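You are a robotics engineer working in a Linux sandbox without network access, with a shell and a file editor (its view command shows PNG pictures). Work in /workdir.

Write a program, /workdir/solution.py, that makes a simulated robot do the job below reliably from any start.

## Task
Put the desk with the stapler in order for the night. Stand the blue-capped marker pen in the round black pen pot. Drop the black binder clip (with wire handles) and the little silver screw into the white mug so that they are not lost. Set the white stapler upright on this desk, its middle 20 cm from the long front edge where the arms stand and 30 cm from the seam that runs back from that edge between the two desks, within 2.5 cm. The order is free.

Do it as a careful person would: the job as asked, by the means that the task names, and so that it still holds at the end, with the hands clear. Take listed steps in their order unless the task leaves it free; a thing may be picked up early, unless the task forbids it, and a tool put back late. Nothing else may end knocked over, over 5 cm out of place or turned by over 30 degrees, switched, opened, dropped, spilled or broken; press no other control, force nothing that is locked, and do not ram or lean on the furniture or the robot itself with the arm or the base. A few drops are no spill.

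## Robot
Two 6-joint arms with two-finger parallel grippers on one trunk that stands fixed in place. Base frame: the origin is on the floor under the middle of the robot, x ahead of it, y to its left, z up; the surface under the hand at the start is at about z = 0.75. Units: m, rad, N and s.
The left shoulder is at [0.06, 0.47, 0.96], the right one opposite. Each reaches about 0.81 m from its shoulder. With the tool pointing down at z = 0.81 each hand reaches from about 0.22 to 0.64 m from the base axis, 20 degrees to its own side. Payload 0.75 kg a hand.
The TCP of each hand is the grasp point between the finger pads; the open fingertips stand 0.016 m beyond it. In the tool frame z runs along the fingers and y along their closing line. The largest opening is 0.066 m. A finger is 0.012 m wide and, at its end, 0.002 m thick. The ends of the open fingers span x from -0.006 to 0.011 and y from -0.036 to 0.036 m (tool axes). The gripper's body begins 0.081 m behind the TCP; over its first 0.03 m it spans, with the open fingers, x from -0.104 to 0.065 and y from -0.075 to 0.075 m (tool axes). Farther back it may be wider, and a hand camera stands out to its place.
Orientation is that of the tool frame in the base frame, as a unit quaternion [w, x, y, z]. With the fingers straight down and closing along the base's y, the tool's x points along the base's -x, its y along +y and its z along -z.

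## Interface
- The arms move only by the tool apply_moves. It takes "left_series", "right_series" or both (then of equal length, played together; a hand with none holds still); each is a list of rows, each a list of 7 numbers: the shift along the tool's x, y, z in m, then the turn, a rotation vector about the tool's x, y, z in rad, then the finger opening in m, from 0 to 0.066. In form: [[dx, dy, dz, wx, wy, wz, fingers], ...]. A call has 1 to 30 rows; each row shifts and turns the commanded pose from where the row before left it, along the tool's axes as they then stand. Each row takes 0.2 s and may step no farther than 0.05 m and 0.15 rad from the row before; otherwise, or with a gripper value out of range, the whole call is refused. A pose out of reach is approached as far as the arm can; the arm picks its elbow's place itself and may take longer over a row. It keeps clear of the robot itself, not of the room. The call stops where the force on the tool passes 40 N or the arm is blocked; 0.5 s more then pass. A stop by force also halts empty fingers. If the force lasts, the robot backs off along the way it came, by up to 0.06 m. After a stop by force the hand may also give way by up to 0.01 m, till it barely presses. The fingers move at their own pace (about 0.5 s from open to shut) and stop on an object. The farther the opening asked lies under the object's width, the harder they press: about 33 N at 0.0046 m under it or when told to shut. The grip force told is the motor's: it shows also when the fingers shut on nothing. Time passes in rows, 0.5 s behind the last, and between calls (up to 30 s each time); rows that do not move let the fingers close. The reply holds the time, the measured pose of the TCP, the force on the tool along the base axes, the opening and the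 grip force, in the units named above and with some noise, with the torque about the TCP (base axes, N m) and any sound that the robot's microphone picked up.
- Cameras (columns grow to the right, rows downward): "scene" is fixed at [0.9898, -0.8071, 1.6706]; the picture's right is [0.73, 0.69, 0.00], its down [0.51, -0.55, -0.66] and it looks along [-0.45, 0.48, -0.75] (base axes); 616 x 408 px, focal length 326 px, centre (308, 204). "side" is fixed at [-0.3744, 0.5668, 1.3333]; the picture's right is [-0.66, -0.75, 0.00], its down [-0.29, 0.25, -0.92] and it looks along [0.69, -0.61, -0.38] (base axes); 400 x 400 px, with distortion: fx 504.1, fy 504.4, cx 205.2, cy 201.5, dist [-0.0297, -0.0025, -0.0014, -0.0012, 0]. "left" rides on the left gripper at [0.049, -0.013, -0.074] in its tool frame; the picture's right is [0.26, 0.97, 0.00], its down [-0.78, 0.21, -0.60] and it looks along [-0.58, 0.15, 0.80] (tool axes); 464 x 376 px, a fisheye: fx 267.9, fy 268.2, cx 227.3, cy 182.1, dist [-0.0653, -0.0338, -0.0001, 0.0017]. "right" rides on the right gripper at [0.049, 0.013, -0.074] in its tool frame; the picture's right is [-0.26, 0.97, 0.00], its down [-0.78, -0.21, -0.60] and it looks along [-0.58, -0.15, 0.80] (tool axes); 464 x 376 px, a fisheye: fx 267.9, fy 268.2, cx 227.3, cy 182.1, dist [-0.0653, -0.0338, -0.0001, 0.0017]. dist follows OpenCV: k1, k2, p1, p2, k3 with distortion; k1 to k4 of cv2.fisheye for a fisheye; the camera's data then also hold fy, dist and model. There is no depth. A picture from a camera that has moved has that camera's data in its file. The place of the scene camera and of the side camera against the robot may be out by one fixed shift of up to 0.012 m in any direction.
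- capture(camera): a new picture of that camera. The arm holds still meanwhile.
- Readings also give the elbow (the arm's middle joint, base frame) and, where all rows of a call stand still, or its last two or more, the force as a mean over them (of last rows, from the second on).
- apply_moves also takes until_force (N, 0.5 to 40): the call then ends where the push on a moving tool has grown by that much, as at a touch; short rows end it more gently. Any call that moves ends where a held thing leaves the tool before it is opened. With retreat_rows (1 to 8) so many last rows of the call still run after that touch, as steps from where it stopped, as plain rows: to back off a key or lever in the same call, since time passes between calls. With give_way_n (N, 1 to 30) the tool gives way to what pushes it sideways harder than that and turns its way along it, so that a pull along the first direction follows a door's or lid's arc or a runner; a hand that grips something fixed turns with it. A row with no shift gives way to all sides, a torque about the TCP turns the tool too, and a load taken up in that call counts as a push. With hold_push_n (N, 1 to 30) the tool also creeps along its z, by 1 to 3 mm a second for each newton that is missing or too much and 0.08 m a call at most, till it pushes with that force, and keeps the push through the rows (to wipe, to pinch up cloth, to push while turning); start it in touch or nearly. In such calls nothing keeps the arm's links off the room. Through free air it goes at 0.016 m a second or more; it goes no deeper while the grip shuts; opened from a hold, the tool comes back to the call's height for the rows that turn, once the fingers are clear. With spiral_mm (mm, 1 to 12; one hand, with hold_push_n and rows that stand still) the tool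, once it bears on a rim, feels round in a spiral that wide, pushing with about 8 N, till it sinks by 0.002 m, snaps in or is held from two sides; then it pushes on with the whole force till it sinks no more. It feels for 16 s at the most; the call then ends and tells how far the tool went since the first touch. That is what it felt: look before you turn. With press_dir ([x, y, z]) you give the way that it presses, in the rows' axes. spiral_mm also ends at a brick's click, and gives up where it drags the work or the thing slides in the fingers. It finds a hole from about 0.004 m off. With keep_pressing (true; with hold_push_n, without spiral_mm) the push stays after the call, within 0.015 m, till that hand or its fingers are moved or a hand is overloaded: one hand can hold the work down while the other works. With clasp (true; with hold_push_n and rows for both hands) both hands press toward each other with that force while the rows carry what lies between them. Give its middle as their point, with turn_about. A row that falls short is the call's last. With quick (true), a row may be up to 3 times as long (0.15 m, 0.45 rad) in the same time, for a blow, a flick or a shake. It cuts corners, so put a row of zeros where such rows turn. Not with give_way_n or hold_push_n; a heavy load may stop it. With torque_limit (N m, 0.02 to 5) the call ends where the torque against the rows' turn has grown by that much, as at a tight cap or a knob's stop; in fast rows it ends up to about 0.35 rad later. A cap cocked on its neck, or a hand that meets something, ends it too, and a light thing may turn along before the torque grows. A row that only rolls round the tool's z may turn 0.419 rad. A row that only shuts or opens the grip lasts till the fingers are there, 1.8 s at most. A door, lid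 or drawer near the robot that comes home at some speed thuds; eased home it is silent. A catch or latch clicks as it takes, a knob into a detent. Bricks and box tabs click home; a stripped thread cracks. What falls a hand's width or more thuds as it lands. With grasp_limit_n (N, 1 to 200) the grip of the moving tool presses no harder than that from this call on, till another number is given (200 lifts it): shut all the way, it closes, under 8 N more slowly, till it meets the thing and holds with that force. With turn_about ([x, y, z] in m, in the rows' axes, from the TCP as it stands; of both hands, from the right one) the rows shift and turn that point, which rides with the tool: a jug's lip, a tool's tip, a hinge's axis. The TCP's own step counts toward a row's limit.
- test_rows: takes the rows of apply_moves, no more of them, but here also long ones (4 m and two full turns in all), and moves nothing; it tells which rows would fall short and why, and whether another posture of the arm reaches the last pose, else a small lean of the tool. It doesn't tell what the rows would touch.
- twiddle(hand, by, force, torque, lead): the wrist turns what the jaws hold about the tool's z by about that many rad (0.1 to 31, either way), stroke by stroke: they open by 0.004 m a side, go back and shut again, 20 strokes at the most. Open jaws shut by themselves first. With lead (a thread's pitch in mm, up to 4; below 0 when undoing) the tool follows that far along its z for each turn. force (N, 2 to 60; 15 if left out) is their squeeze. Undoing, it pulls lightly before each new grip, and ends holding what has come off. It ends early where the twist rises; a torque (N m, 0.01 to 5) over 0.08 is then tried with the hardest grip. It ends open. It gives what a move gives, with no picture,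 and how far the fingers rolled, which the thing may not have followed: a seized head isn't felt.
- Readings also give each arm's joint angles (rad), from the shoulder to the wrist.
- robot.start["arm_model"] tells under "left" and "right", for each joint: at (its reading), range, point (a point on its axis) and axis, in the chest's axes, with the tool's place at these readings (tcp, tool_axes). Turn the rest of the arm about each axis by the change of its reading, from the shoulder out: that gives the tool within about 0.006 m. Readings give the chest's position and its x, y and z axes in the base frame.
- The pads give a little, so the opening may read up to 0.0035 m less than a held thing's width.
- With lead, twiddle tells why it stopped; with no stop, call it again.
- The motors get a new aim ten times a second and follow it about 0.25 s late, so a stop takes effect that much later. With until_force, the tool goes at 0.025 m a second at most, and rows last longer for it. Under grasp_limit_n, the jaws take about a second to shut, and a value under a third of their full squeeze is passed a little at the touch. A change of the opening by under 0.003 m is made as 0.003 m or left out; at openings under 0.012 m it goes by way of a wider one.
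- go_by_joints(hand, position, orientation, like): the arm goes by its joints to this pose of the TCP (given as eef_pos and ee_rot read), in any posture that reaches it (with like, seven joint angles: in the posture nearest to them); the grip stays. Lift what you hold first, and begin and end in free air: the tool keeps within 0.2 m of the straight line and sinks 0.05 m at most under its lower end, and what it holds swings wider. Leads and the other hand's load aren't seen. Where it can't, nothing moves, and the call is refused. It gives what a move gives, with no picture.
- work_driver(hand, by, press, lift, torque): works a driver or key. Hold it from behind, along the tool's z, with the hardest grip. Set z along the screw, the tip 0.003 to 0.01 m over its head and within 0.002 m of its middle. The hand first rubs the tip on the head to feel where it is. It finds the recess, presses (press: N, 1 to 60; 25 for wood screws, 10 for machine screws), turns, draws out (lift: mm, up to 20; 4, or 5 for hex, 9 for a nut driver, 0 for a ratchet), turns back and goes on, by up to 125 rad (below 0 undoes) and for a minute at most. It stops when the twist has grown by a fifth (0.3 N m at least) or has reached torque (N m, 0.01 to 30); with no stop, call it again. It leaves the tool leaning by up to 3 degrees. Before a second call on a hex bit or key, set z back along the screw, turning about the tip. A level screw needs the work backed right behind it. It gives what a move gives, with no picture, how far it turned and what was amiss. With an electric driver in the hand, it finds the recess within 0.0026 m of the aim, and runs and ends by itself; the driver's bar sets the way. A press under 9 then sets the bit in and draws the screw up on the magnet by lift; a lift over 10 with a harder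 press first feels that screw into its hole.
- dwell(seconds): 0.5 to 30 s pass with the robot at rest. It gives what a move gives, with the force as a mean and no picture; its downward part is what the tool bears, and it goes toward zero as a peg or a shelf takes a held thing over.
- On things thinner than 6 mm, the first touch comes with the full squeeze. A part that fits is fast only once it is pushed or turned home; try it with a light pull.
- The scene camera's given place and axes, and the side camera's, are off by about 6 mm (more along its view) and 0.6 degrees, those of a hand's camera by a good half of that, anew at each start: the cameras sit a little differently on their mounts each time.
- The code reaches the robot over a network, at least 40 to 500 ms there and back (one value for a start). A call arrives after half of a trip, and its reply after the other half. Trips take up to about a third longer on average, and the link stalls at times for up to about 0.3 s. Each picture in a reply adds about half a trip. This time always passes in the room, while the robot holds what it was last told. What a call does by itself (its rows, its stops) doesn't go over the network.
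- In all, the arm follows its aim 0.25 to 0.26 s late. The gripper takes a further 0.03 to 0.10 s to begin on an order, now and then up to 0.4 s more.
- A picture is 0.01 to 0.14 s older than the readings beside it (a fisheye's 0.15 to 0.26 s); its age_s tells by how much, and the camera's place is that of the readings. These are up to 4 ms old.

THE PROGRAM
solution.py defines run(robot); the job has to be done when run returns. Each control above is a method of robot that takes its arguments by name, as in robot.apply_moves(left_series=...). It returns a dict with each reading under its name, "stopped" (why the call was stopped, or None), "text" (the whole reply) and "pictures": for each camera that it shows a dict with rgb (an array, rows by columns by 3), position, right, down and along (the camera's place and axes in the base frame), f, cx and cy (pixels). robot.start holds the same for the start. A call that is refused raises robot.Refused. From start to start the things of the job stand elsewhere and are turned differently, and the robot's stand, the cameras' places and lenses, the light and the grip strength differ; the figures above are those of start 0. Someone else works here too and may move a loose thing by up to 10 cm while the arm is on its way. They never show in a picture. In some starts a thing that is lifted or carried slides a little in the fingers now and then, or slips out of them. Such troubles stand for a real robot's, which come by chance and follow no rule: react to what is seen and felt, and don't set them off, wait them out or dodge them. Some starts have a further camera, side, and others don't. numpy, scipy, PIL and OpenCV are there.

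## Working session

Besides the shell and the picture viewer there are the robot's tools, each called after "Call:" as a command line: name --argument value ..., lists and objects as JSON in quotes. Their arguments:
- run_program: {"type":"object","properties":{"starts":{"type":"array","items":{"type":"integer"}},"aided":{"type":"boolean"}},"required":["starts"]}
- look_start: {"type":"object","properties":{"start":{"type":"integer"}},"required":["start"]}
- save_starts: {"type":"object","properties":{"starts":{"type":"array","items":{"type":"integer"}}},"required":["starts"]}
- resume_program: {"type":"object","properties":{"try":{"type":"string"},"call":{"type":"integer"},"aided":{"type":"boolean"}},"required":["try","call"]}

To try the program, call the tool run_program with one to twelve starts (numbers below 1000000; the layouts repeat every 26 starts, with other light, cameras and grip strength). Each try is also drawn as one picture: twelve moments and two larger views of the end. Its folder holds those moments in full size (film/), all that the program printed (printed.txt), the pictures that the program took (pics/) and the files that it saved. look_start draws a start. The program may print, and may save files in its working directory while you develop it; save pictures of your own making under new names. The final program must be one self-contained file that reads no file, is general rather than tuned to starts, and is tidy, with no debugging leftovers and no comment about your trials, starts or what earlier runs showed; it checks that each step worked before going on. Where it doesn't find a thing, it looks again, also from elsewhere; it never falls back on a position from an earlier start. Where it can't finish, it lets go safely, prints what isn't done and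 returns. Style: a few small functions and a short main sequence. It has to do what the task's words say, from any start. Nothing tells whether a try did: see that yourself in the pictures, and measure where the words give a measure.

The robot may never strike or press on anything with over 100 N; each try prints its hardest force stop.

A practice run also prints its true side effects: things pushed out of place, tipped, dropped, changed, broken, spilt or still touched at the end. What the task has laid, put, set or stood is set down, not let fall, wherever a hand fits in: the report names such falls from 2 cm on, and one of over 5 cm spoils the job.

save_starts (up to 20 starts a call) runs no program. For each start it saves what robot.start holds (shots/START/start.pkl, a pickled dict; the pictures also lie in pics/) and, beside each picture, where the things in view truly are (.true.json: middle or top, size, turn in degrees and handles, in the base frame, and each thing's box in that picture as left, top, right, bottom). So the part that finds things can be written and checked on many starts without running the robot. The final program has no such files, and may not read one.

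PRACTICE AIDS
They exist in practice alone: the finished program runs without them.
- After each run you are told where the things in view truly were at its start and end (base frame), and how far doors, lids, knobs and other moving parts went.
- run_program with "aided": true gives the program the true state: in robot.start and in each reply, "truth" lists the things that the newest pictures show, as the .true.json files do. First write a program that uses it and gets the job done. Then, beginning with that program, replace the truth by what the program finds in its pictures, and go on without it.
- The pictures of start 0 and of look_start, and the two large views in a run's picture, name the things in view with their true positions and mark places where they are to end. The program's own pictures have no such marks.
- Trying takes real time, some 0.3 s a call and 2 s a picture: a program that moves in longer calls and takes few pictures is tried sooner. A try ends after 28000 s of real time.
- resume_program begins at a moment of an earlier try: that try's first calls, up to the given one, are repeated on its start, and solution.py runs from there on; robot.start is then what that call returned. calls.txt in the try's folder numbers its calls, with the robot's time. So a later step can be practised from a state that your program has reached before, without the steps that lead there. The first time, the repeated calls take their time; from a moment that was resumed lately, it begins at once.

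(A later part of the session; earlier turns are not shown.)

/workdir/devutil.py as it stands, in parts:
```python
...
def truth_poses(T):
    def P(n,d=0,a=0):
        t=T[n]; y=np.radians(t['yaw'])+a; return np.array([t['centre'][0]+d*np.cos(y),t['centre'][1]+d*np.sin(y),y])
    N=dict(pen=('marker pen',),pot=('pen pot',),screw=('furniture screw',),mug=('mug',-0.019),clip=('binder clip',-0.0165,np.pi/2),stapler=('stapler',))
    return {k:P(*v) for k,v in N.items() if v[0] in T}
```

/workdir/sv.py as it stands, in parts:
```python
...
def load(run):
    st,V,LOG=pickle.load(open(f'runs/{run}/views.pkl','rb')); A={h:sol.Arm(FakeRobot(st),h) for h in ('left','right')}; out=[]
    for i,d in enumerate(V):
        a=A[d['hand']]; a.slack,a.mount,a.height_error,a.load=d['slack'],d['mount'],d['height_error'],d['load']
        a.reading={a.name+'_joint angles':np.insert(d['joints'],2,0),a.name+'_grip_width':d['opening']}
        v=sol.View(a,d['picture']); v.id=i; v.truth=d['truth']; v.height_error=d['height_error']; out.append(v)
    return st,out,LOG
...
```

```bash
cd /workdir && cat dev.py && cat tr.sh && cat sv.py && cat t8.py && cat t17.py && cat devutil.py && ls runs shots | head -80
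```

```text
"""Development wrapper: logs what sol.py does (never feeds the truth back)."""
import pickle, time, traceback, copy, numpy as np, sol
from devutil import truth_poses
CALLS=[]; LOG=[]; VIEWS=[]; TRUTH={}; F=None; STATE={}
def out(*a): print(*a,file=F,flush=True)
def r3(v,k=1e3): return '('+','.join('%.0f'%(x*k) for x in np.ravel(v))+')'
class Spy:
    def __init__(s,robot): s.r=robot; s.start=robot.start; s.Refused=robot.Refused; s.n=0; s.clock=0
    def __getattr__(s,name):
        f=getattr(s.r,name)
        def call(**k):
            r=f(**k); s.n+=1
            for t in r.get('truth',[]) or []: TRUTH[t['name']]=t
            STATE['truth']=r.get('truth')
            if name!='capture':
                CALLS.append((s.n,name,k,{a:b for a,b in r.items() if a not in ('pictures','truth')}))
                h=k.get('hand') or ('left' if 'left_series' in k else 'right'); s.clock=r['clock']
                extra=[l for l in r['text'].split('\n') if not l.startswith(('left_','right_','clock','chest'))]
                rows=np.array(k.get(h+'_series',[[0]*7]))
                out('    #%d t%.0f %s %s n%d d%s'%(s.n,r['clock'],name[:5],h[0],len(rows),r3(rows[:,:3].sum(0))),'p',r3(r[h+'_eef_pos']),'F',r3(r[h+'_force'],1),'w %.1f'%(r[h+'_grip_width']*1e3),r['stopped'] or '',' '.join(extra)[:200] if extra and (name=='apply_moves' and len(' '.join(extra))>90 or 'sound' in r['text'].lower()) else '')
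            return r
        return call
def wrap(cls,name,show):
    f=getattr(cls,name)
    def g(*a,**k):
        try: r=f(*a,**k)
        except sol.Retry as e: out('RETRY in',name,e); raise
        show(r,*a,**k); return r
    setattr(cls,name,g)
def on_look(v,arm):
    v.id=len(VIEWS); v.truth=STATE['truth']; v.height_error=arm.height_error; VIEWS.append(v); out('  look',v.id,arm.name)
def on_find(r,views,name,spots,yaws):
    T=truth_poses(TRUTH).get(name); r=sorted(r,key=lambda a:-a[1]); p,s=r[0]
    LOG.append(dict(name=name,views=[v.id for v in views],spots=(spots[0,0],spots[-1,-1]),yaws=np.array(yaws),pose=p.copy(),score=s,truth=T))
    other=max([b for a,b in r if np.linalg.norm((a-p)[:2])>0.03],default=0)
    out('  find',name,views[0].id,len(views),'->',r3(p[:2]),'%.0f deg'%np.degrees(p[2]),'score %.2f'%s,'next %.2f'%other if len(views)>1 else '','' if T is None else 'err %s %.0f'%(r3(p[:2]-T[:2]),0 if name in sol.ROUND else np.degrees(sol.wrap(p[2]-T[2]))))
def on_plan(r,desk,name,*a,**k):
    h,g,spot=r; out('PLAN',name,h.arm.name,'cost %.2f'%g.cost,'point',r3(h.point),'tilt %.0f'%np.degrees(np.arcsin(h.rot[2,0])),'roll %.0f'%np.degrees(np.arcsin(g.rot[2,1])),r3(g.stops[0]),spot)
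def on_reach(r,a,p,rot): out('    # miss',r3(r,1e4))
def run(robot):
    global F
    F=open('trace.txt','w'); LOG.clear(); CALLS.clear(); VIEWS.clear(); TRUTH.clear(); t0=time.time()
    for t in robot.start.get('truth',[]) or []: TRUTH[t['name']]=t
    if not STATE.get('wrapped'):
        STATE['wrapped']=True
        wrap(sol.Arm,'look',on_look); wrap(sol,'find',on_find); wrap(sol,'plan_route',on_plan); wrap(sol.Arm,'reach',on_reach)
        wrap(sol,'find_seam',lambda r,*a:out('seam',r3(r)))
        wrap(sol,'find_handle',lambda r,*a:out('handle %.0f'%np.degrees(r),TRUTH.get('mug',{}).get('yaw')))
        wrap(sol,'fit_slack',lambda r,v:out('slack',r3(r,573),'mount',r3(v[0].arm.mount-v[0].arm.given_mount,1e4)))
        wrap(sol.Arm,'feel',lambda r,a,p,*k,**kk:out('  feel',r,'off',r3(a.pose()[0]-p),'herr',r3(a.height_error)))
        wrap(sol.Arm,'glide',lambda r,a,p,*k,**kk:out('  glide off',r3(a.pose()[0]-p)))
        wrap(sol.Arm,'swing',lambda r,a,*k,**kk:out('  swung to',r3(a.pose()[0])))
        wrap(sol,'something_new',lambda r,*k:out('  new',r))
        wrap(sol,'back_off',lambda r,*k:out('BACKED OFF'))
        wrap(sol,'pick',lambda r,d,n,*k:out('PICKED',n,'w %.1f'%(r[0].arm.width()*1e3)))
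        for f in ('put_in','set_down','put_away'): wrap(sol,f,lambda r,d,n,*k,f=f:out(f.upper(),n,r))
    spy=Spy(robot)
    try: sol.run(spy)
    except Exception: out(traceback.format_exc()); print(traceback.format_exc())
    out('end calls',spy.n,'clock',spy.clock,'real %.0f'%(time.time()-t0))
    V=[dict(picture=v.picture,hand=v.arm.name,joints=v.joints,opening=v.opening,load=v.load,truth=v.truth,height_error=v.height_error,slack=v.arm.slack,mount=v.arm.mount) for v in VIEWS]
    pickle.dump(CALLS,open('calls.pkl','wb'))
    pickle.dump((robot.start,V,LOG),open('views.pkl','wb'))
#!/bin/bash
for r in "$@"; do echo "== $r"; grep -v '^    #' runs/$r/trace.txt | grep -v '  look\|glide\|swung' | cut -c1-140; done
# show views of a run with the found outlines: sv.py run ids...
import sys,pickle,cv2,numpy as np,sol
from devutil import *
from mont import mont
def load(run):
    st,V,LOG=pickle.load(open(f'runs/{run}/views.pkl','rb')); A={h:sol.Arm(FakeRobot(st),h) for h in ('left','right')}; out=[]
    for i,d in enumerate(V):
        a=A[d['hand']]; a.slack,a.mount,a.height_error,a.load=d['slack'],d['mount'],d['height_error'],d['load']
        a.reading={a.name+'_joint angles':np.insert(d['joints'],2,0),a.name+'_grip_width':d['opening']}
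        v=sol.View(a,d['picture']); v.id=i; v.truth=d['truth']; v.height_error=d['height_error']; out.append(v)
    return st,out,LOG
def draw(v,LOG,gain=1.3):
    im=np.clip(v.picture['rgb'][...,::-1]*gain,0,255).astype(np.uint8).copy()
    cv2.drawContours(im,cv2.findContours(v.clear.astype(np.uint8),1,1)[0],-1,(255,128,0))
    for l in LOG:
        if v.id in l['views']:
            for c in sol.CUES[l['name']]:
                for u in v.lens((sol.placed(np.c_[c.spots[:,:2]+c.outward*(c.margins[0] if l['name'] in sol.ROUND else 0),c.spots[:,2]],l['pose'])-v.eye)@v.axes.T): cv2.circle(im,tuple(u.round().astype(int).tolist()),1,(0,0,255),-1)
    return im
if __name__=='__main__':
    st,V,LOG=load(sys.argv[1]); ids=list(map(int,sys.argv[2:]))
    mont([draw(V[i],LOG) for i in ids],4,'v/a.png',labels=ids)
from devutil import *
import camlib,time,sys
from sol import *
def desk_of(s):
    st=camlib.start(s); T=camlib.truth(s); d=Desk(FakeRobot(st)); d.at=truth_poses(T); t=T.get('front right desk')
    d.back,d.seam=(t['top'][0]+0.324,t['top'][1]+0.6) if t else (0.764,0.45)
    return d
if __name__=='__main__':
  for s in range(13):
    d=desk_of(s); out=[]
    for n in GRIPS:
        t0=time.time()
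        try: h,g,spot=plan_route(d,n)
        except Retry: out.append(f'{n} NONE'); d.at.pop(n); continue
        r=plan_release(d,n,h,spot)
        out.append('%s %s c%.1f+%.1f tilt %d/%d roll %d %s(%.1fs)'%(n,h.arm.name[0],g.cost,r.cost,np.degrees(np.arcsin(h.rot[2,0])),np.degrees(np.arccos(-r.rot[2,2])),np.degrees(np.arcsin(g.rot[2,1])),'' if spot is None else spot,time.time()-t0)); d.at.pop(n)
        if n=='pen': d.at['standing pen']=d.at['pot']
    print(s,round(d.back,2),round(d.seam,2),' | '.join(out))
import sv,sol,sys,pickle
from devutil import *
rows=[]
for run,mx in (('007_start2',99),('008_start4',99),('008_start5',99),('008_start6',99),('009_start1',0),('009_start3',60)):
    if not mx: 
        st,V,LOG=sv.load(run); V=V[:14]+V[132:]
    else: st,V,LOG=sv.load(run); V=V[:mx]
    for v in V:
        T=truth_poses({t['name']:t for t in v.truth or []}).get('stapler')
        if T is None or len(v.load): continue
        sight=v.eye-np.r_[T[:2],0.79]; d=np.linalg.norm(sight)
        w=sol.likeness(v,'stapler',T[None])[1][0]/min(0.35/np.linalg.norm(v.eye-np.r_[T[:2],0.75]),1)**3
        if w<0.6 or d>0.45: continue
        spots=np.stack(np.meshgrid(*map(np.arange,T[:2]-0.027,T[:2]+0.028,[0.006]*2),indexing='ij'),-1)
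        p,s=max(sol.find([v],'stapler',spots,T[2]+np.arange(-1,2)*np.pi/12),key=lambda a:a[1])
        e=sol.turn('Z',-T[2])[:2,:2]@(p-T)[:2]; l=sol.turn('Z',-T[2])@sight
        rows.append((d,np.degrees(np.arctan2(l[0],l[2])),np.degrees(np.arctan2(l[1],l[2])),s,*(e*1e3),np.degrees(sol.wrap(p[2]-T[2])),int(run[-1]),v.id))
    del V
for r in sorted(rows):
    if r[0]>0.11: print('d %.2f along %4.0f side %4.0f score %.2f err %4.0f %4.0f %4.0f  %d:%d'%r)
import pickle, numpy as np
np.set_printoptions(suppress=True,linewidth=200,precision=3)
class FakeRobot:
    class Refused(Exception): pass
    def __init__(s,start): s.start=start
def truth_poses(T):
    def P(n,d=0,a=0):
        t=T[n]; y=np.radians(t['yaw'])+a; return np.array([t['centre'][0]+d*np.cos(y),t['centre'][1]+d*np.sin(y),y])
    N=dict(pen=('marker pen',),pot=('pen pot',),screw=('furniture screw',),mug=('mug',-0.019),clip=('binder clip',-0.0165,np.pi/2),stapler=('stapler',))
    return {k:P(*v) for k,v in N.items() if v[0] in T}
runs:
002_start0
003_start1
003_start27
003_start53
004_start1
005_start2
005_start3
005_start4
005_start6
006_start1
007_start1
007_start2
007_start3
008_start1
008_start4
008_start5
008_start6
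009_start1
009_start3

shots:
0
1
10
11
12
2
3
4
5
6
7
8
9
```

View /workdir/start0/pics/000_scene.png

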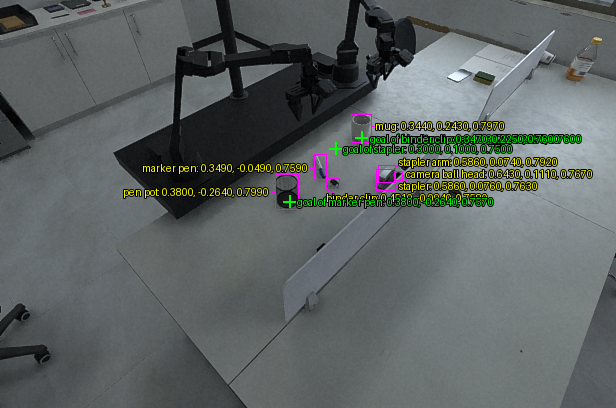

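```bash
cd /workdir && ./tr.sh 009_start3 | head -120; ls runs/009_start3 runs/009_start3/film; python t8.py
```

```text
== 009_start3
slack (-10,0,-3) mount (27,13,-48)
slack (-2,-20,47) mount (-27,-23,67)
seam (502)
seam (759)
  find pot 0 12 -> (447,-112) 0 deg score 0.69 next 0.27 err (-0,-5) 0
  find mug 0 12 -> (398,425) 0 deg score 0.94 next 0.49 err (-1,1) 0
handle -74 -76.0
  find stapler 0 12 -> (619,210) 280 deg score 0.87 next 0.27 err (-2,3) 1
  find pen 0 12 -> (362,57) 169 deg score 0.83 next 0.57 err (-0,-1) 0
  find clip 0 12 -> (478,47) 319 deg score 0.87 next 0.46 err (2,-2) -1
  find screw 0 12 -> (319,266) 0 deg score 0.86 next 0.68 err (-1,-2) 0
seam (502)
seam (765)
PLAN pen left cost 0.48 point (46,0,9) tilt -24 roll 0 (317,65,770) None
  find pen 14 1 -> (360,59) 169 deg score 0.84  err (-2,1) -0
  feel False off (0,-0,1) herr (0)
  find pen 15 1 -> (360,60) 169 deg score 0.82  err (-2,2) -0
  feel True off (1,0,16) herr (0)
  find pen 16 1 -> (362,59) 169 deg score 0.71  err (0,1) 0
PICKED pen w 18.9
  find pot 17 1 -> (420,-139) 0 deg score 0.00  err (-27,-32) 0
  find pot 18 12 -> (449,-112) 0 deg score 0.65 next 0.18 err (2,-5) 0
  find pot 30 1 -> (422,-139) 0 deg score 0.00  err (-25,-32) 0
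  find pot 31 12 -> (449,-113) 0 deg score 0.65 next 0.17 err (2,-6) 0
  find pot 43 1 -> (422,-140) 0 deg score 0.00  err (-25,-33) 0
  find pot 44 12 -> (448,-112) 0 deg score 0.66 next 0.23 err (1,-5) 0
  find pot 56 12 -> (449,-113) 0 deg score 0.68 next 0.21 err (2,-6) 0
  find pot 68 12 -> (448,-112) 0 deg score 0.66 next 0.39 err (1,-5) 0
  find pot 80 1 -> (322,363) 0 deg score 0.00  err (-125,470) 0
  find pot 81 12 -> (449,-113) 0 deg score 0.65 next 0.12 err (2,-6) 0
  find pot 93 12 -> (449,-113) 0 deg score 0.67 next 0.15 err (2,-6) 0
  find pot 105 12 -> (448,-112) 0 deg score 0.65 next 0.42 err (1,-5) 0
RETRY in put_in the pot was not found
  feel True off (1,-2,20) herr (-0)
  find pen 117 1 -> (362,56) 169 deg score 0.83  err (-2,1) -0
SET_DOWN pen True
BACKED OFF
PUT_AWAY pen False
PLAN screw left cost 0.06 point (0,0,6) tilt 0 roll 0 (323,268,767) None
  find screw 118 1 -> (316,265) 0 deg score 0.69  err (-4,-3) 0
  feel False off (0,0,-0) herr (-0)
  find screw 119 1 -> (315,267) 0 deg score 0.47  err (-5,-1) 0
  feel True off (-1,-0,16) herr (-0)
  find screw 120 1 -> (324,268) 0 deg score 0.34  err (4,0) 0
PICKED screw w 10.8
  find mug 121 1 -> (374,389) 0 deg score 0.29  err (16,-5) 0
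  find mug 122 12 -> (357,394) 0 deg score 0.91 next 0.52 err (-1,1) 0
handle -74 -74.0
  find mug 134 1 -> (357,393) 0 deg score 0.88  err (-1,-0) 0
  feel False off (-0,0,1) herr (0)
  find mug 135 1 -> (357,393) 0 deg score 0.88  err (-1,0) 0
  new 59
PUT_IN screw True
PUT_AWAY screw True
PLAN clip left cost 0.71 point (-2,0,7) tilt -8 roll 0 (479,46,768) None
  find clip 136 1 -> (478,50) 319 deg score 0.86  err (2,0) -1
  feel False off (1,-1,-1) herr (0)
  find clip 137 1 -> (477,50) 319 deg score 0.86  err (1,1) -1
  feel True off (1,-1,16) herr (0)
  find clip 138 1 -> (477,50) 317 deg score 0.83  err (0,0) -3
PICKED clip w 31.1
  find mug 139 1 -> (355,397) 0 deg score 0.77  err (-3,3) 0
  feel False off (1,-0,1) herr (0)
  find mug 140 1 -> (357,393) 0 deg score 0.86  err (-1,0) 0
  new 997
PUT_IN clip True
PUT_AWAY clip True
PLAN stapler left cost 1.11 point (-10,0,17) tilt -24 roll 0 (617,218,776) None
  find stapler 141 1 -> (620,211) 280 deg score 0.47  err (-1,4) 1
  feel False off (1,0,-1) herr (0)
  find stapler 142 1 -> (614,236) 257 deg score 0.12  err (-7,29) -22
PLAN stapler left cost 1.12 point (-10,0,17) tilt -24 roll 0 (619,220,776) None
  find stapler 143 1 -> (622,209) 279 deg score 0.52  err (1,2) 0
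  feel False off (-1,1,-0) herr (0)
  find stapler 144 1 -> (628,211) 288 deg score 0.13  err (7,4) 9
  feel True off (2,0,17) herr (0)
  find stapler 145 1 -> (641,215) 302 deg score 0.20  err (20,8) 23
PICKED stapler w 30.8
  feel True off (2,-1,22) herr (1)
  find stapler 146 1 -> (339,193) -153 deg score 0.57  err (-11,-7) -4
SET_DOWN stapler False
PLAN stapler left cost 0.06 point (-10,0,17) tilt -8 roll 0 (345,196,776) None
  find stapler 147 1 -> (350,201) -152 deg score 0.52  err (0,1) -3
  feel False off (-0,0,-0) herr (1)
  find stapler 148 1 -> (358,196) -138 deg score 0.35  err (8,-4) 11
  feel True off (3,-2,16) herr (1)
  find stapler 149 1 -> (350,202) -151 deg score 0.50  err (-1,3) -2
  feel True off (0,1,16) herr (1)
  find stapler 150 1 -> (368,201) -133 deg score 0.23  err (17,2) 16
PICKED stapler w 30.8
  feel True off (1,-1,20) herr (1)
  find stapler 151 1 -> (331,189) -153 deg score 0.52  err (-20,-11) -4
SET_DOWN stapler False
PLAN stapler left cost 0.07 point (-10,0,17) tilt 8 roll 0 (335,190,774) None
  find stapler 152 1 -> (353,204) -150 deg score 0.66  err (2,4) -1
PLAN stapler left cost 0.04 point (-10,0,17) tilt 8 roll 0 (357,206,774) None
  find stapler 153 1 -> (353,204) -150 deg score 0.54  err (2,4) -1
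  feel False off (-1,1,-0) herr (1)
  find stapler 154 1 -> (337,230) -143 deg score 0.34  err (-14,30) 6
  feel True off (0,-0,16) herr (1)
  find stapler 155 1 -> (335,223) -147 deg score 0.39  err (-5,3) -5
  feel True off (2,0,16) herr (1)
  find stapler 156 1 -> (343,218) -135 deg score 0.41  err (4,-3) 7
  feel True off (1,-1,16) herr (1)
  find stapler 157 1 -> (333,225) -149 deg score 0.41  err (-6,4) -7
PICKED stapler w 31.3
  feel True off (3,-2,19) herr (1)
  find stapler 158 1 -> (358,204) -148 deg score 0.68  err (1,4) -1
SET_DOWN stapler True
PUT_AWAY stapler True
end calls 675 clock 917.1 real 1294
runs/009_start3:
calls.pkl
calls.txt
film
film.png
pics
printed.txt
solution.py
trace.txt
views.pkl

runs/009_start3/film:
00_0s.png
01_33s.png
02_82s.png
03_117s.png
04_169s.png
05_239s.png
06_296s.png
07_415s.png
08_570s.png
09_740s.png
10_822s.png
11_917s.png
0 0.71 0.4 pen r c0.3+1.8 tilt -24/65 roll 0 (0.7s) | screw l c0.1+0.0 tilt 0/0 roll 0 (0.6s) | clip l c1.8+0.2 tilt 32/1 roll 0 (0.4s) | stapler l c2.6+0.0 tilt 24/23 roll -8 (0.1s)
1 0.76 0.45 pen l c1.2+2.1 tilt -32/57 roll 0 (0.5s) | screw l c0.1+0.1 tilt 0/0 roll 0 (0.5s) | clip l c0.1+0.1 tilt 0/0 roll 0 (0.4s) | stapler l c1.9+0.1 tilt -32/31 roll 0 (0.1s)
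2 0.81 0.45 pen r c0.5+2.8 tilt -8/81 roll 0 (0.5s) | screw l c0.1+0.1 tilt 0/0 roll 0 (0.6s) | clip l c1.0+0.2 tilt 32/1 roll 0 (0.3s) | stapler l c2.1+0.1 tilt 32/31 roll -8 (0.1s)
3 0.76 0.5 pen l c0.4+1.9 tilt -24/65 roll 0 (0.5s) | screw l c0.1+0.1 tilt 0/0 roll 0 (0.6s) | clip l c0.2+0.1 tilt -16/0 roll 0 (0.3s) | stapler l c1.4+0.1 tilt 24/23 roll 0 (0.1s)
4 0.76 0.5 pen l c0.7+1.9 tilt -32/58 roll 0 (0.4s) | screw l c0.3+0.1 tilt 16/0 roll 0 (0.6s) | clip l c1.3+0.1 tilt 8/8 roll -9 (0.6s) | stapler l c1.8+0.1 tilt 24/23 roll 0 (0.1s)
5 0.76 0.45 pen r c0.8+1.4 tilt -40/49 roll 0 (0.4s) | screw l c0.1+0.1 tilt 0/0 roll 0 (0.6s) | clip l c0.1+0.1 tilt 8/8 roll 0 (0.6s) | stapler l c2.0+0.1 tilt 32/31 roll 0 (0.1s)
6 0.71 0.45 pen r c0.7+1.4 tilt -40/49 roll 0 (0.5s) | screw l c2.6+0.2 tilt -24/8 roll 0 (0.2s) | clip l c0.1+0.1 tilt 0/0 roll 0 (0.6s) | stapler l c1.2+0.1 tilt 24/23 roll 0 (0.1s)
7 0.76 0.5 pen l c0.3+2.2 tilt -24/65 roll 0 (0.6s) | screw l c0.9+0.1 tilt -16/0 roll 0 (0.4s) | clip l c0.1+0.1 tilt 0/0 roll 0 (0.5s) | stapler l c1.2+0.1 tilt 24/23 roll 0 (0.1s)
8 0.76 0.45 pen r c0.2+2.2 tilt -16/73 roll 0 (0.7s) | screw l c0.1+0.1 tilt 0/0 roll 0 (0.7s) | clip l c0.5+0.2 tilt 24/8 roll 0 (0.3s) | stapler l c2.9+0.1 tilt 32/31 roll 0 (0.1s)
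9 0.81 0.45 pen r c0.6+1.6 tilt -32/57 roll 0 (0.5s) | screw l c0.1+0.1 tilt 0/0 roll 0 (0.6s) | clip l c1.7+0.2 tilt 32/1 roll 0 (0.3s) | stapler l c3.5+0.1 tilt 32/31 roll -22 (0.1s)
10 0.71 0.45 pen r c1.4+1.6 tilt -32/57 roll 0 (0.5s) | screw l c0.1+0.1 tilt 0/0 roll 0 (0.6s) | clip l c1.1+0.2 tilt 24/8 roll 0 (0.3s) | stapler l c1.2+0.1 tilt -8/8 roll 0 (0.1s)
11 0.76 0.45 pen r c0.6+1.7 tilt -32/58 roll 0 (0.3s) | screw l c0.5+0.2 tilt 24/8 roll 0 (0.6s) | clip l c0.1+0.1 tilt -8/8 roll 0 (0.4s) | stapler l c1.9+0.0 tilt 24/23 roll 0 (0.1s)
12 0.76 0.45 pen l c2.1+2.4 tilt -24/65 roll -10 (0.3s) | screw l c0.1+0.1 tilt 0/0 roll 0 (0.6s) | clip l c0.1+0.1 tilt 0/0 roll 0 (0.6s) | stapler l c2.6+0.1 tilt 32/31 roll -8 (0.1s)
```

```bash
cd /workdir && cat t13.py; python t13.py 009_start3 009_start1 2>&1 | tail -30; cat runs/009_start3/printed.txt | tail; grep -n 'look 11[6-9]\|look 12[01]' -A14 runs/009_start3/trace.txt | grep -v miss | cut -c1-150 | head -70
```

```text
import pickle,sys,glob
from devutil import *
for run in sys.argv[1:]:
    st,V,LOG=pickle.load(open(f'runs/{run}/views.pkl','rb')); last={}
    for i,d in enumerate(V):
        for n,p in truth_poses({t['name']:t for t in d['truth'] or []}).items():
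            if n in last and np.linalg.norm(p[:2]-last[n][1][:2])>0.008: print(run,n,'view',last[n][0],'->',i,((p-last[n][1])*[1e3,1e3,57]).round(),'cam',np.round(d['picture']['position'],2))
            last[n]=(i,p)
009_start1 pen view 108 -> 109 [123. 162. -45.] cam [0.49 0.32 1.12]
009_start1 pen view 109 -> 110 [-31. -86. -44.] cam [0.47 0.27 1.12]
009_start1 pen view 110 -> 111 [-111.   98.  -46.] cam [0.4  0.37 1.12]
009_start1 pen view 111 -> 112 [ -25. -271.    0.] cam [0.37 0.11 1.11]
009_start1 pen view 112 -> 113 [-57. 414. 107.] cam [ 0.26 -0.3   1.13]
009_start1 pen view 118 -> 119 [ 182. -314.  -63.] cam [0.44 0.24 0.93]
009_start1 screw view 124 -> 125 [160.  53.   5.] cam [0.54 0.3  0.98]
009_start1 screw view 125 -> 126 [-8. 32.  0.] cam [0.54 0.3  0.98]
009_start1 clip view 129 -> 130 [128. 138.  16.] cam [0.52 0.28 0.98]
009_start1 screw view 130 -> 131 [ 18. -24. 172.] cam [0.52 0.29 0.98]
009_start1 clip view 130 -> 131 [  2.  12. 222.] cam [0.52 0.29 0.98]
009_start1 stapler view 133 -> 134 [-20.  -6.  10.] cam [0.55 0.16 0.8 ]
009_start1 stapler view 134 -> 135 [-19. -10.  -1.] cam [0.52 0.13 0.8 ]
009_start1 stapler view 135 -> 136 [-25. -10.  -2.] cam [0.51 0.09 0.8 ]
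009_start1 pen view 136 -> 137 [-40.   4. -53.] cam [0.43 0.17 0.91]
009_start1 stapler view 136 -> 137 [-153.   86. -105.] cam [0.43 0.17 0.91]
009_start1 stapler view 140 -> 141 [   5.   19. -348.] cam [0.46 0.21 0.83]
009_start1 pen view 141 -> 142 [ 20. -11.  -2.] cam [0.41 0.23 0.94]
009_start1 stapler view 141 -> 142 [-7. 23.  8.] cam [0.41 0.23 0.94]
009_start1 stapler view 147 -> 148 [-5. 24. 14.] cam [0.44 0.27 0.85]
009_start1 stapler view 148 -> 149 [-59. -84. -12.] cam [0.36 0.17 0.95]
009_start1 stapler view 154 -> 155 [-2. 12.  5.] cam [0.31 0.16 0.84]
009_start1 stapler view 155 -> 156 [-3. 12.  9.] cam [0.33 0.18 0.84]
009_start1 stapler view 156 -> 157 [-23. -23. -24.] cam [0.35 0.14 0.95]
009_start1 stapler view 185 -> 186 [ 4. 19. 10.] cam [0.34 0.16 0.86]
009_start1 stapler view 186 -> 187 [-2. 15. 12.] cam [0.36 0.19 0.86]
009_start1 stapler view 187 -> 188 [ 16. -57.  20.] cam [0.4  0.19 0.96]
009_start1 stapler view 196 -> 197 [-15.  15.  14.] cam [0.32 0.21 0.83]
009_start1 stapler view 197 -> 198 [-21.  10.  13.] cam [0.27 0.21 0.83]
009_start1 stapler view 198 -> 199 [67.  3. 17.] cam [0.34 0.19 0.94]
the pot was not found
Not done: the pen was not seen in its place.
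500:  look 116 right
501-  find pot 105 12 -> (448,-112) 0 deg score 0.65 next 0.42 err (1,-5) 0
502-RETRY in put_in the pot was not found
503-    #309 t435 apply l n30 d(9,-399,353) p (318,68,793) F (-5,13,5) w 18.9  
505-    #310 t436 apply l n2 d(-1,4,1) p (318,67,792) F (-7,14,2) w 18.9  
507-  glide off (-1,-0,-1)
508-    #311 t438 apply l n2 d(7,4,7) p (318,68,788) F (-2,2,4) w 18.9  
510-    #312 t439 apply l n2 d(-0,-6,1) p (318,68,783) F (-6,14,4) w 18.9  
512-    #313 t440 apply l n2 d(-2,-0,4) p (318,66,781) F (-7,12,6) w 18.9  
514-    #314 t441 apply l n2 d(7,7,6) p (318,68,777) F (1,-5,5) w 18.9  
--
535:  look 117 left
536-  find pen 117 1 -> (362,56) 169 deg score 0.83  err (-2,1) -0
537-SET_DOWN pen True
538-    #325 t457 apply l n3 d(0,0,0) p (333,65,868) F (-6,11,1) w 65.9  
539-    #326 t459 apply l n8 d(-36,-3,-83) p (330,70,922) F (-1,2,-21) w 65.9  
541-    #327 t460 apply l n3 d(0,0,0) p (330,70,922) F (-2,2,-22) w 65.9  
542-    #328 t462 apply r n3 d(0,0,0) p (377,-85,1021) F (2,2,7) w 65.9  
543-BACKED OFF
544-PUT_AWAY pen False
545-PLAN screw left cost 0.06 point (0,0,6) tilt 0 roll 0 (323,268,767) None
546-    #329 t464 go_by r n1 d(0,0,0) p (406,-316,1132) F (18,11,12) w 65.9  
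547-    #330 t466 go_by r n1 d(0,0,0) p (276,-470,1134) F (10,1,10) w 65.9  
548-  swung to (276,-470,1134)
549-    #331 t471 apply l n22 d(-2,203,83) p (323,267,857) F (11,-10,-3) w 65.9  
--
552:  look 118 left
553-  find screw 118 1 -> (316,265) 0 deg score 0.69  err (-4,-3) 0
554-    #334 t474 apply l n2 d(2,2,15) p (323,268,851) F (3,-1,7) w 31.9  
556-    #335 t475 apply l n2 d(0,0,6) p (323,268,846) F (4,-1,6) w 31.9  
558-    #336 t476 apply l n2 d(0,0,6) p (324,268,839) F (3,-2,7) w 31.9  
560-    #337 t478 apply l n2 d(1,0,6) p (322,268,834) F (4,-0,6) w 31.9  
562-    #338 t479 apply l n2 d(0,0,6) p (322,268,828) F (3,-2,6) w 31.9  
564-    #339 t480 apply l n2 d(0,0,6) p (322,268,821) F (4,-1,6) w 31.9  
566-    #340 t481 apply l n2 d(0,0,6) p (322,268,816) F (4,-1,6) w 31.9  
--
577:  look 119 left
578-  find screw 119 1 -> (315,267) 0 deg score 0.47  err (-5,-1) 0
579-    #346 t487 apply l n2 d(-2,-2,-9) p (319,268,791) F (9,-8,-7) w 31.9  
581-  glide off (-1,-1,-1)
582-    #347 t488 apply l n2 d(1,3,14) p (318,268,786) F (0,-1,5) w 31.9  
584-    #348 t490 apply l n2 d(-4,-7,1) p (321,268,783) F (-10,7,5) w 31.9  
586-    #349 t491 apply l n2 d(6,7,7) p (319,268,780) F (5,-2,6) w 31.9  
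588-    #350 t492 apply l n2 d(-5,-7,1) p (320,268,776) F (-10,6,4) w 31.9  
590-    #351 t493 apply l n2 d(2,8,7) p (320,269,772) F (4,-2,5) w 31.9  
--
601:  look 120 left
602-  find screw 120 1 -> (324,268) 0 deg score 0.34  err (4,0) 0
603-    #357 t500 apply l n2 d(-3,-7,-12) p (321,267,768) F (-0,2,-6) w 31.9  
605-  glide off (1,-2,1)
606-    #358 t501 apply l n3 d(0,0,0) p (322,267,768) F (5,-3,-1) w 10.8  
607-    #359 t503 apply l n4 d(2,8,-22) p (319,270,790) F (11,-8,-8) w 10.8  
609-  glide off (-1,1,-2)
610-PICKED screw w 10.8
611-    #360 t504 go_by l n1 d(0,0,0) p (320,269,880) F (-2,0,-10) w 10.8  
612-    #361 t506 go_by l n1 d(0,0,0) p (415,455,910) F (-15,-0,-3) w 10.8  
613-  swung to (415,455,910)
614:  look 121 left
615-  find mug 121 1 -> (374,389) 0 deg score 0.29  err (16,-5) 0
616-    #363 t508 go_by l n1 d(0,0,0) p (356,392,973) F (0,0,-10) w 10.8  
617-    #364 t509 go_by l n1 d(0,0,0) p (280,360,1040) F (1,1,-9) w 10.8  
618-  swung to (280,360,1039)
619-  look 122 left
620-    #366 t511 go_by l n1 d(0,0,0) p (400,200,1040) F (-20,13,-9) w 10.8  
621-  swung to (400,200,1040)
622-  look 123 left
623-    #368 t514 go_by l n1 d(0,0,0) p (503,379,1035) F (16,-5,8) w 10.8  
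624-  swung to (503,379,1035)
625-  look 124 left
626-    #370 t515 go_by l n1 d(0,0,0) p (500,300,1040) F (25,-14,8) w 10.8  
```

```bash
cd /workdir && python t13.py 009_start3 2>&1 | grep -v ' pen \| stapler '; python - <<'E'
import pickle
from devutil import *
st,V,LOG=pickle.load(open('runs/009_start3/views.pkl','rb'))
print([(i,np.round(truth_poses({t['name']:t for t in d['truth']})['mug']*1e3)) for i,d in enumerate(V[90:124],90) if 'mug' in [t['name'] for t in d['truth']]])
print([t for t in V[121]['truth']])
print(st['pictures'].keys(), {k:v for k,v in st['pictures']['scene'].items() if k!='rgb'})
E
```

```text
009_start3 mug view 13 -> 14 [-41. -31.   2.] cam [0.21 0.07 0.9 ]
009_start3 screw view 120 -> 121 [ 96. 187.  31.] cam [0.4  0.41 0.98]
009_start3 screw view 121 -> 122 [-139.  -92. -105.] cam [0.26 0.37 1.13]
009_start3 screw view 122 -> 123 [ 118. -164.   45.] cam [0.38 0.19 1.13]
009_start3 screw view 123 -> 124 [104. 182. -45.] cam [0.48 0.38 1.12]
009_start3 screw view 124 -> 125 [  0. -77. -45.] cam [0.49 0.32 1.13]
009_start3 screw view 125 -> 126 [-96. 100. -45.] cam [0.4  0.43 1.13]
009_start3 screw view 126 -> 127 [  -1. -301.    0.] cam [0.41 0.13 1.12]
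009_start3 screw view 127 -> 128 [-125.  367.  134.] cam [ 0.26 -0.37  1.13]
009_start3 screw view 133 -> 134 [115. -87. -15.] cam [0.34 0.38 0.98]
009_start3 screw view 134 -> 135 [-13.   0. 135.] cam [0.34 0.38 0.98]
009_start3 clip view 138 -> 139 [-101.  339.   28.] cam [0.32 0.39 0.98]
009_start3 screw view 139 -> 140 [-30. -15.  54.] cam [0.31 0.39 0.98]
009_start3 clip view 139 -> 140 [-33.   1.  20.] cam [0.31 0.39 0.98]
[(90, array([  358.,   393., -1292.])), (91, array([  358.,   393., -1292.])), (92, array([  358.,   393., -1292.])), (93, array([  358.,   393., -1292.])), (94, array([  358.,   393., -1292.])), (95, array([  358.,   393., -1292.])), (96, array([  358.,   393., -1292.])), (97, array([  358.,   393., -1292.])), (98, array([  358.,   393., -1292.])), (99, array([  358.,   393., -1292.])), (100, array([  358.,   393., -1292.])), (101, array([  358.,   393., -1292.])), (102, array([  358.,   393., -1292.])), (103, array([  358.,   393., -1292.])), (104, array([  358.,   393., -1292.])), (105, array([  358.,   393., -1292.])), (106, array([  358.,   393., -1292.])), (107, array([  358.,   393., -1292.])), (108, array([  358.,   393., -1292.])), (109, array([  358.,   393., -1292.])), (110, array([  358.,   393., -1292.])), (111, array([  358.,   393., -1292.])), (112, array([  358.,   393., -1292.])), (113, array([  358.,   393., -1292.])), (114, array([  358.,   393., -1292.])), (115, array([  358.,   393., -1292.])), (116, array([  358.,   393., -1292.])), (117, array([  358.,   393., -1292.])), (118, array([  358.,   393., -1292.])), (119, array([  358.,   393., -1292.])), (120, array([  358.,   393., -1292.])), (121, array([  358.,   393., -1292.])), (122, array([  358.,   393., -1292.])), (123, array([  358.,   393., -1292.]))]
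[{'name': 'marker pen', 'centre': [0.364, 0.055, 0.759], 'size': [0.135, 0.02, 0.018], 'yaw': 169.0, 'tilt': 0, 'foot_top_z': [0.75, 0.768]}, {'name': 'pen pot', 'centre': [0.447, -0.107, 0.799], 'size': [0.08, 0.08, 0.098], 'yaw': 172.0, 'tilt': 0, 'foot_top_z': [0.75, 0.848]}, {'name': 'furniture screw', 'centre': [0.416, 0.455, 0.899], 'size': [0.013, 0.012, 0.012], 'yaw': 44.0, 'tilt': 14, 'foot_top_z': [0.891, 0.906]}, {'name': 'mug', 'centre': [0.363, 0.375, 0.797], 'size': [0.116, 0.078, 0.095], 'yaw': -74.0, 'tilt': 0, 'foot_top_z': [0.75, 0.845], 'handles': [[0.378, 0.324, 0.805]]}, {'name': 'binder clip', 'centre': [0.489, 0.039, 0.758], 'size': [0.032, 0.053, 0.017], 'yaw': -130.0, 'tilt': 0, 'foot_top_z': [0.75, 0.767]}, {'name': 'stapler', 'centre': [0.621, 0.207, 0.763], 'size': [0.117, 0.032, 0.026], 'yaw': -81.0, 'tilt': 0, 'foot_top_z': [0.75, 0.776]}, {'name': 'front right desk', 'top': [0.44, -0.1, 0.75], 'size': [1.16, 0.56], 'yaw': -90.0}, {'name': 'stapler arm', 'centre': [0.621, 0.206, 0.792], 'handles': [[0.627, 0.171, 0.8]], 'moves': 'turns', 'axis': [0.99, 0.17, 0.0], 'pivot': [0.613, 0.254, 0.77], 'now': 0.0, 'shut_open': [0.0, 7.0]}, {'name': 'staple magazine', 'centre': [0.62, 0.209, 0.771], 'moves': 'turns', 'axis': [0.99, 0.17, 0.0], 'pivot': [0.613, 0.254, 0.77], 'now': -0.0, 'shut_open': [0.0, 6.0]}, {'name': 'camera ball head', 'centre': [0.693, 0.211, 0.767], 'size': [0.035, 0.063, 0.035], 'yaw': -90.0, 'tilt': 0, 'foot_top_z': [0.75, 0.785]}]
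dict_keys(['scene', 'right', 'left', 'side']) {'position': array([ 1.041, -0.712,  1.658]), 'right': array([0.733, 0.68 , 0.   ]), 'down': array([ 0.506, -0.546, -0.668]), 'along': array([-0.454,  0.49 , -0.744]), 'f': 321.3, 'cx': 308.0, 'cy': 204.0, 'age_s': 0.099}
```

```bash
cd /workdir && cat t15.py; cat mont.py; for r in runs/00[6-9]*; do echo $r $(ls $r | tr '\n' ' '); grep -h 'find screw' $r/trace.txt | cut -c1-110 | head -12; done
```

```text
import sv,sol,sys,cv2
from devutil import *
from mont import mont
ims=[];lab=[]
def crops(V,p,tag,n=6):
    P=np.r_[p[:2],0.755]; o=[]
    for v in V:
        u=v.lens((P-v.eye)@v.axes.T); d=np.linalg.norm(P-v.eye)
        if np.isfinite(v.read('grey',P[None])[0]): o.append((d,u,v))
    o=sorted(o,key=lambda a:a[0])[:n]
    for d,u,v in o:
        k=int(0.03/d*268); c=cv2.getRectSubPix(v.picture['rgb'],(2*k,2*k),tuple(map(float,u)))
        ims.append(cv2.resize(np.clip(c[...,::-1]*1.4,0,255).astype(np.uint8),(200,200),interpolation=cv2.INTER_CUBIC)); lab.append(f'{tag} {v.id} {d:.2f}')
    for _ in range(n-len(o)): ims.append(np.zeros((200,200,3),np.uint8)); lab.append('')
st,V,LOG=sv.load('007_start2'); crops(V[:12],[0.285,-0.237],'F',4); crops(V[:12],[0.337,0.21],'T',4)
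st,V,LOG=sv.load('008_start6'); crops(V[:12],[0.39,0.452],'F',4); crops(V[:12],[0.194,0.383],'T',4)
for run,ids in (('008_start6',[25,26,27]),('008_start5',[30,31]),('008_start4',[30,31,32]),('007_start2',[25,26]),('007_start3',[25,26,27]),('008_start1',[22,23,24])):
    st,V,LOG=sv.load(run)
    for i in ids: crops([V[i]],[l for l in LOG if l['views']==[i]][0]['pose'],'T',1)
mont(ims,8,'v/a.png',labels=lab)
import cv2,numpy as np,sys
def mont(files,cols,out,scale=1,crop=None,labels=None):
    ims=[]
    for i,f in enumerate(files):
        im=cv2.imread(f) if isinstance(f,str) else f
        if crop: im=im[crop[1]:crop[3],crop[0]:crop[2]]
        im=cv2.resize(im,None,fx=scale,fy=scale,interpolation=cv2.INTER_CUBIC if scale>1 else cv2.INTER_AREA)
        if labels: cv2.putText(im,str(labels[i]),(3,14),0,0.5,(0,255,255),1)
        ims.append(im)
    h=max(i.shape[0] for i in ims); w=max(i.shape[1] for i in ims)
    rows=(len(ims)+cols-1)//cols
    M=np.zeros((rows*h,cols*w,3),np.uint8)
    for k,im in enumerate(ims):
        M[k//cols*h:k//cols*h+im.shape[0],k%cols*w:k%cols*w+im.shape[1]]=im
    cv2.imwrite(out,M)
runs/006_start1 calls.txt film film.png pics printed.txt solution.py trace.txt views.pkl
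  find screw [0] 10 size (178, 353) -> (403,206) 0 deg score 0.86 err (-1,5) 28
  find screw [28] 1 size (17, 17) -> (407,208) 0 deg score 0.79 err (3,7) 28
  find screw [29] 1 size (17, 17) -> (407,206) 0 deg score 0.73 err (3,5) 28
  find screw [30] 1 size (17, 17) -> (409,207) 0 deg score 0.58 err (5,6) 28
runs/007_start1 calls.txt film film.png pics printed.txt solution.py trace.txt views.pkl
  find screw [0] 10 size (178, 353) -> (402,205) 0 deg score 0.84 err (-2,4) 28
  find screw [25] 1 size (17, 17) -> (404,204) 0 deg score 0.63 err (0,3) 28
  find screw [26] 1 size (17, 17) -> (405,205) 0 deg score 0.64 err (1,4) 28
  find screw [27] 1 size (17, 17) -> (407,205) 0 deg score 0.52 err (3,4) 28
runs/007_start2 calls.txt film film.png pics printed.txt solution.py trace.txt views.pkl
  find screw [0] 10 size (195, 350) -> (285,-237) 0 deg score 0.83 err (-55,-454) -18
  find screw [25] 1 size (17, 17) -> (337,203) 0 deg score 0.78 err (-3,-14) -18
  find screw [26] 1 size (17, 17) -> (338,201) 0 deg score 0.63 err (-2,-16) -18
  find screw [27] 1 size (17, 17) -> (341,206) 0 deg score 0.57 err (1,-11) -18
  find screw [28] 1 size (17, 17) -> (341,208) 0 deg score 0.61 err (1,-9) -18
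  find screw [29] 1 size (17, 17) -> (341,202) 0 deg score 0.64 err (1,-15) -18
  find screw [30] 1 size (17, 17) -> (340,199) 0 deg score 0.68 err (-0,-18) -18
  find screw [31] 1 size (17, 17) -> (338,202) 0 deg score 0.65 err (-2,-15) -18
runs/007_start3 calls.txt film film.png pics printed.txt solution.py trace.txt views.pkl
  find screw [0] 10 size (177, 368) -> (319,267) 0 deg score 0.86 err (-1,-1) -13
  find screw [25] 1 size (17, 17) -> (313,267) 0 deg score 0.74 err (-7,-1) -13
  find screw [26] 1 size (17, 17) -> (310,269) 0 deg score 0.71 err (-10,1) -13
  find screw [27] 1 size (17, 17) -> (322,274) 0 deg score 0.47 err (2,6) -13
  find screw [28] 1 size (17, 17) -> (316,268) 0 deg score 0.65 err (-4,0) -13
  find screw [29] 1 size (17, 17) -> (315,270) 0 deg score 0.52 err (-5,2) -13
runs/008_start1 calls.pkl calls.txt film film.png pics printed.txt solution.py trace.txt views.pkl
  find screw [0] 10 size (178, 353) -> (403,206) 0 deg score 0.84 err (-1,5) 28
  find screw [22] 1 size (17, 17) -> (404,205) 0 deg score 0.68 err (0,4) 28
  find screw [23] 1 size (17, 17) -> (406,205) 0 deg score 0.63 err (2,4) 28
  find screw [24] 1 size (17, 17) -> (407,205) 0 deg score 0.53 err (3,4) 28
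runs/008_start4 calls.pkl calls.txt film film.png pics printed.txt solution.py trace.txt views.pkl
  find screw [0] 10 size (176, 368) -> (249,398) 0 deg score 0.76 err (-2,1) 142
  find screw [30] 1 size (17, 17) -> (246,394) 0 deg score 0.75 err (-5,-3) 142
  find screw [31] 1 size (17, 17) -> (244,396) 0 deg score 0.69 err (-7,-1) 142
  find screw [32] 1 size (17, 17) -> (250,396) 0 deg score 0.60 err (-1,-1) 142
  find screw [33] 1 size (17, 17) -> (247,397) 0 deg score 0.69 err (-4,-0) 142
runs/008_start5 calls.pkl calls.txt film film.png pics printed.txt solution.py trace.txt views.pkl
  find screw [0] 10 size (180, 349) -> (376,158) 0 deg score 0.84 err (-1,-10) 53
  find screw [30] 1 size (17, 17) -> (370,151) 0 deg score 0.80 err (-7,-17) 53
  find screw [31] 1 size (17, 17) -> (369,148) 0 deg score 0.80 err (-8,-20) 53
runs/008_start6 calls.pkl calls.txt film film.png pics printed.txt solution.py trace.txt views.pkl
  find screw [0] 10 size (161, 352) -> (390,452) 0 deg score 0.62 err (194,75) 132
  find screw [25] 1 size (17, 17) -> (195,376) 0 deg score 0.82 err (-1,-1) 132
  find screw [26] 1 size (17, 17) -> (196,373) 0 deg score 0.75 err (0,-4) 132
  find screw [27] 1 size (17, 17) -> (196,374) 0 deg score 0.61 err (-0,-3) 132
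runs/009_start1 calls.pkl calls.txt film film.png pics printed.txt solution.py trace.txt views.pkl
  find screw 0 12 -> (400,204) 0 deg score 0.85 next 0.65 err (-4,3) 0
  find screw 120 1 -> (400,205) 0 deg score 0.72  err (-4,4) 0
  find screw 121 1 -> (401,204) 0 deg score 0.64  err (-3,3) 0
  find screw 122 1 -> (408,210) 0 deg score 0.67  err (4,9) 0
  find screw 123 1 -> (403,207) 0 deg score 0.71  err (-1,6) 0
  find screw 124 1 -> (406,209) 0 deg score 0.65  err (2,8) 0
runs/009_start3 calls.pkl calls.txt film film.png pics printed.txt solution.py trace.txt views.pkl
  find screw 0 12 -> (319,266) 0 deg score 0.86 next 0.68 err (-1,-2) 0
  find screw 118 1 -> (316,265) 0 deg score 0.69  err (-4,-3) 0
  find screw 119 1 -> (315,267) 0 deg score 0.47  err (-5,-1) 0
  find screw 120 1 -> (324,268) 0 deg score 0.34  err (4,0) 0
```

```bash
cd /workdir && python t15.py
```

```text
(no output)
```

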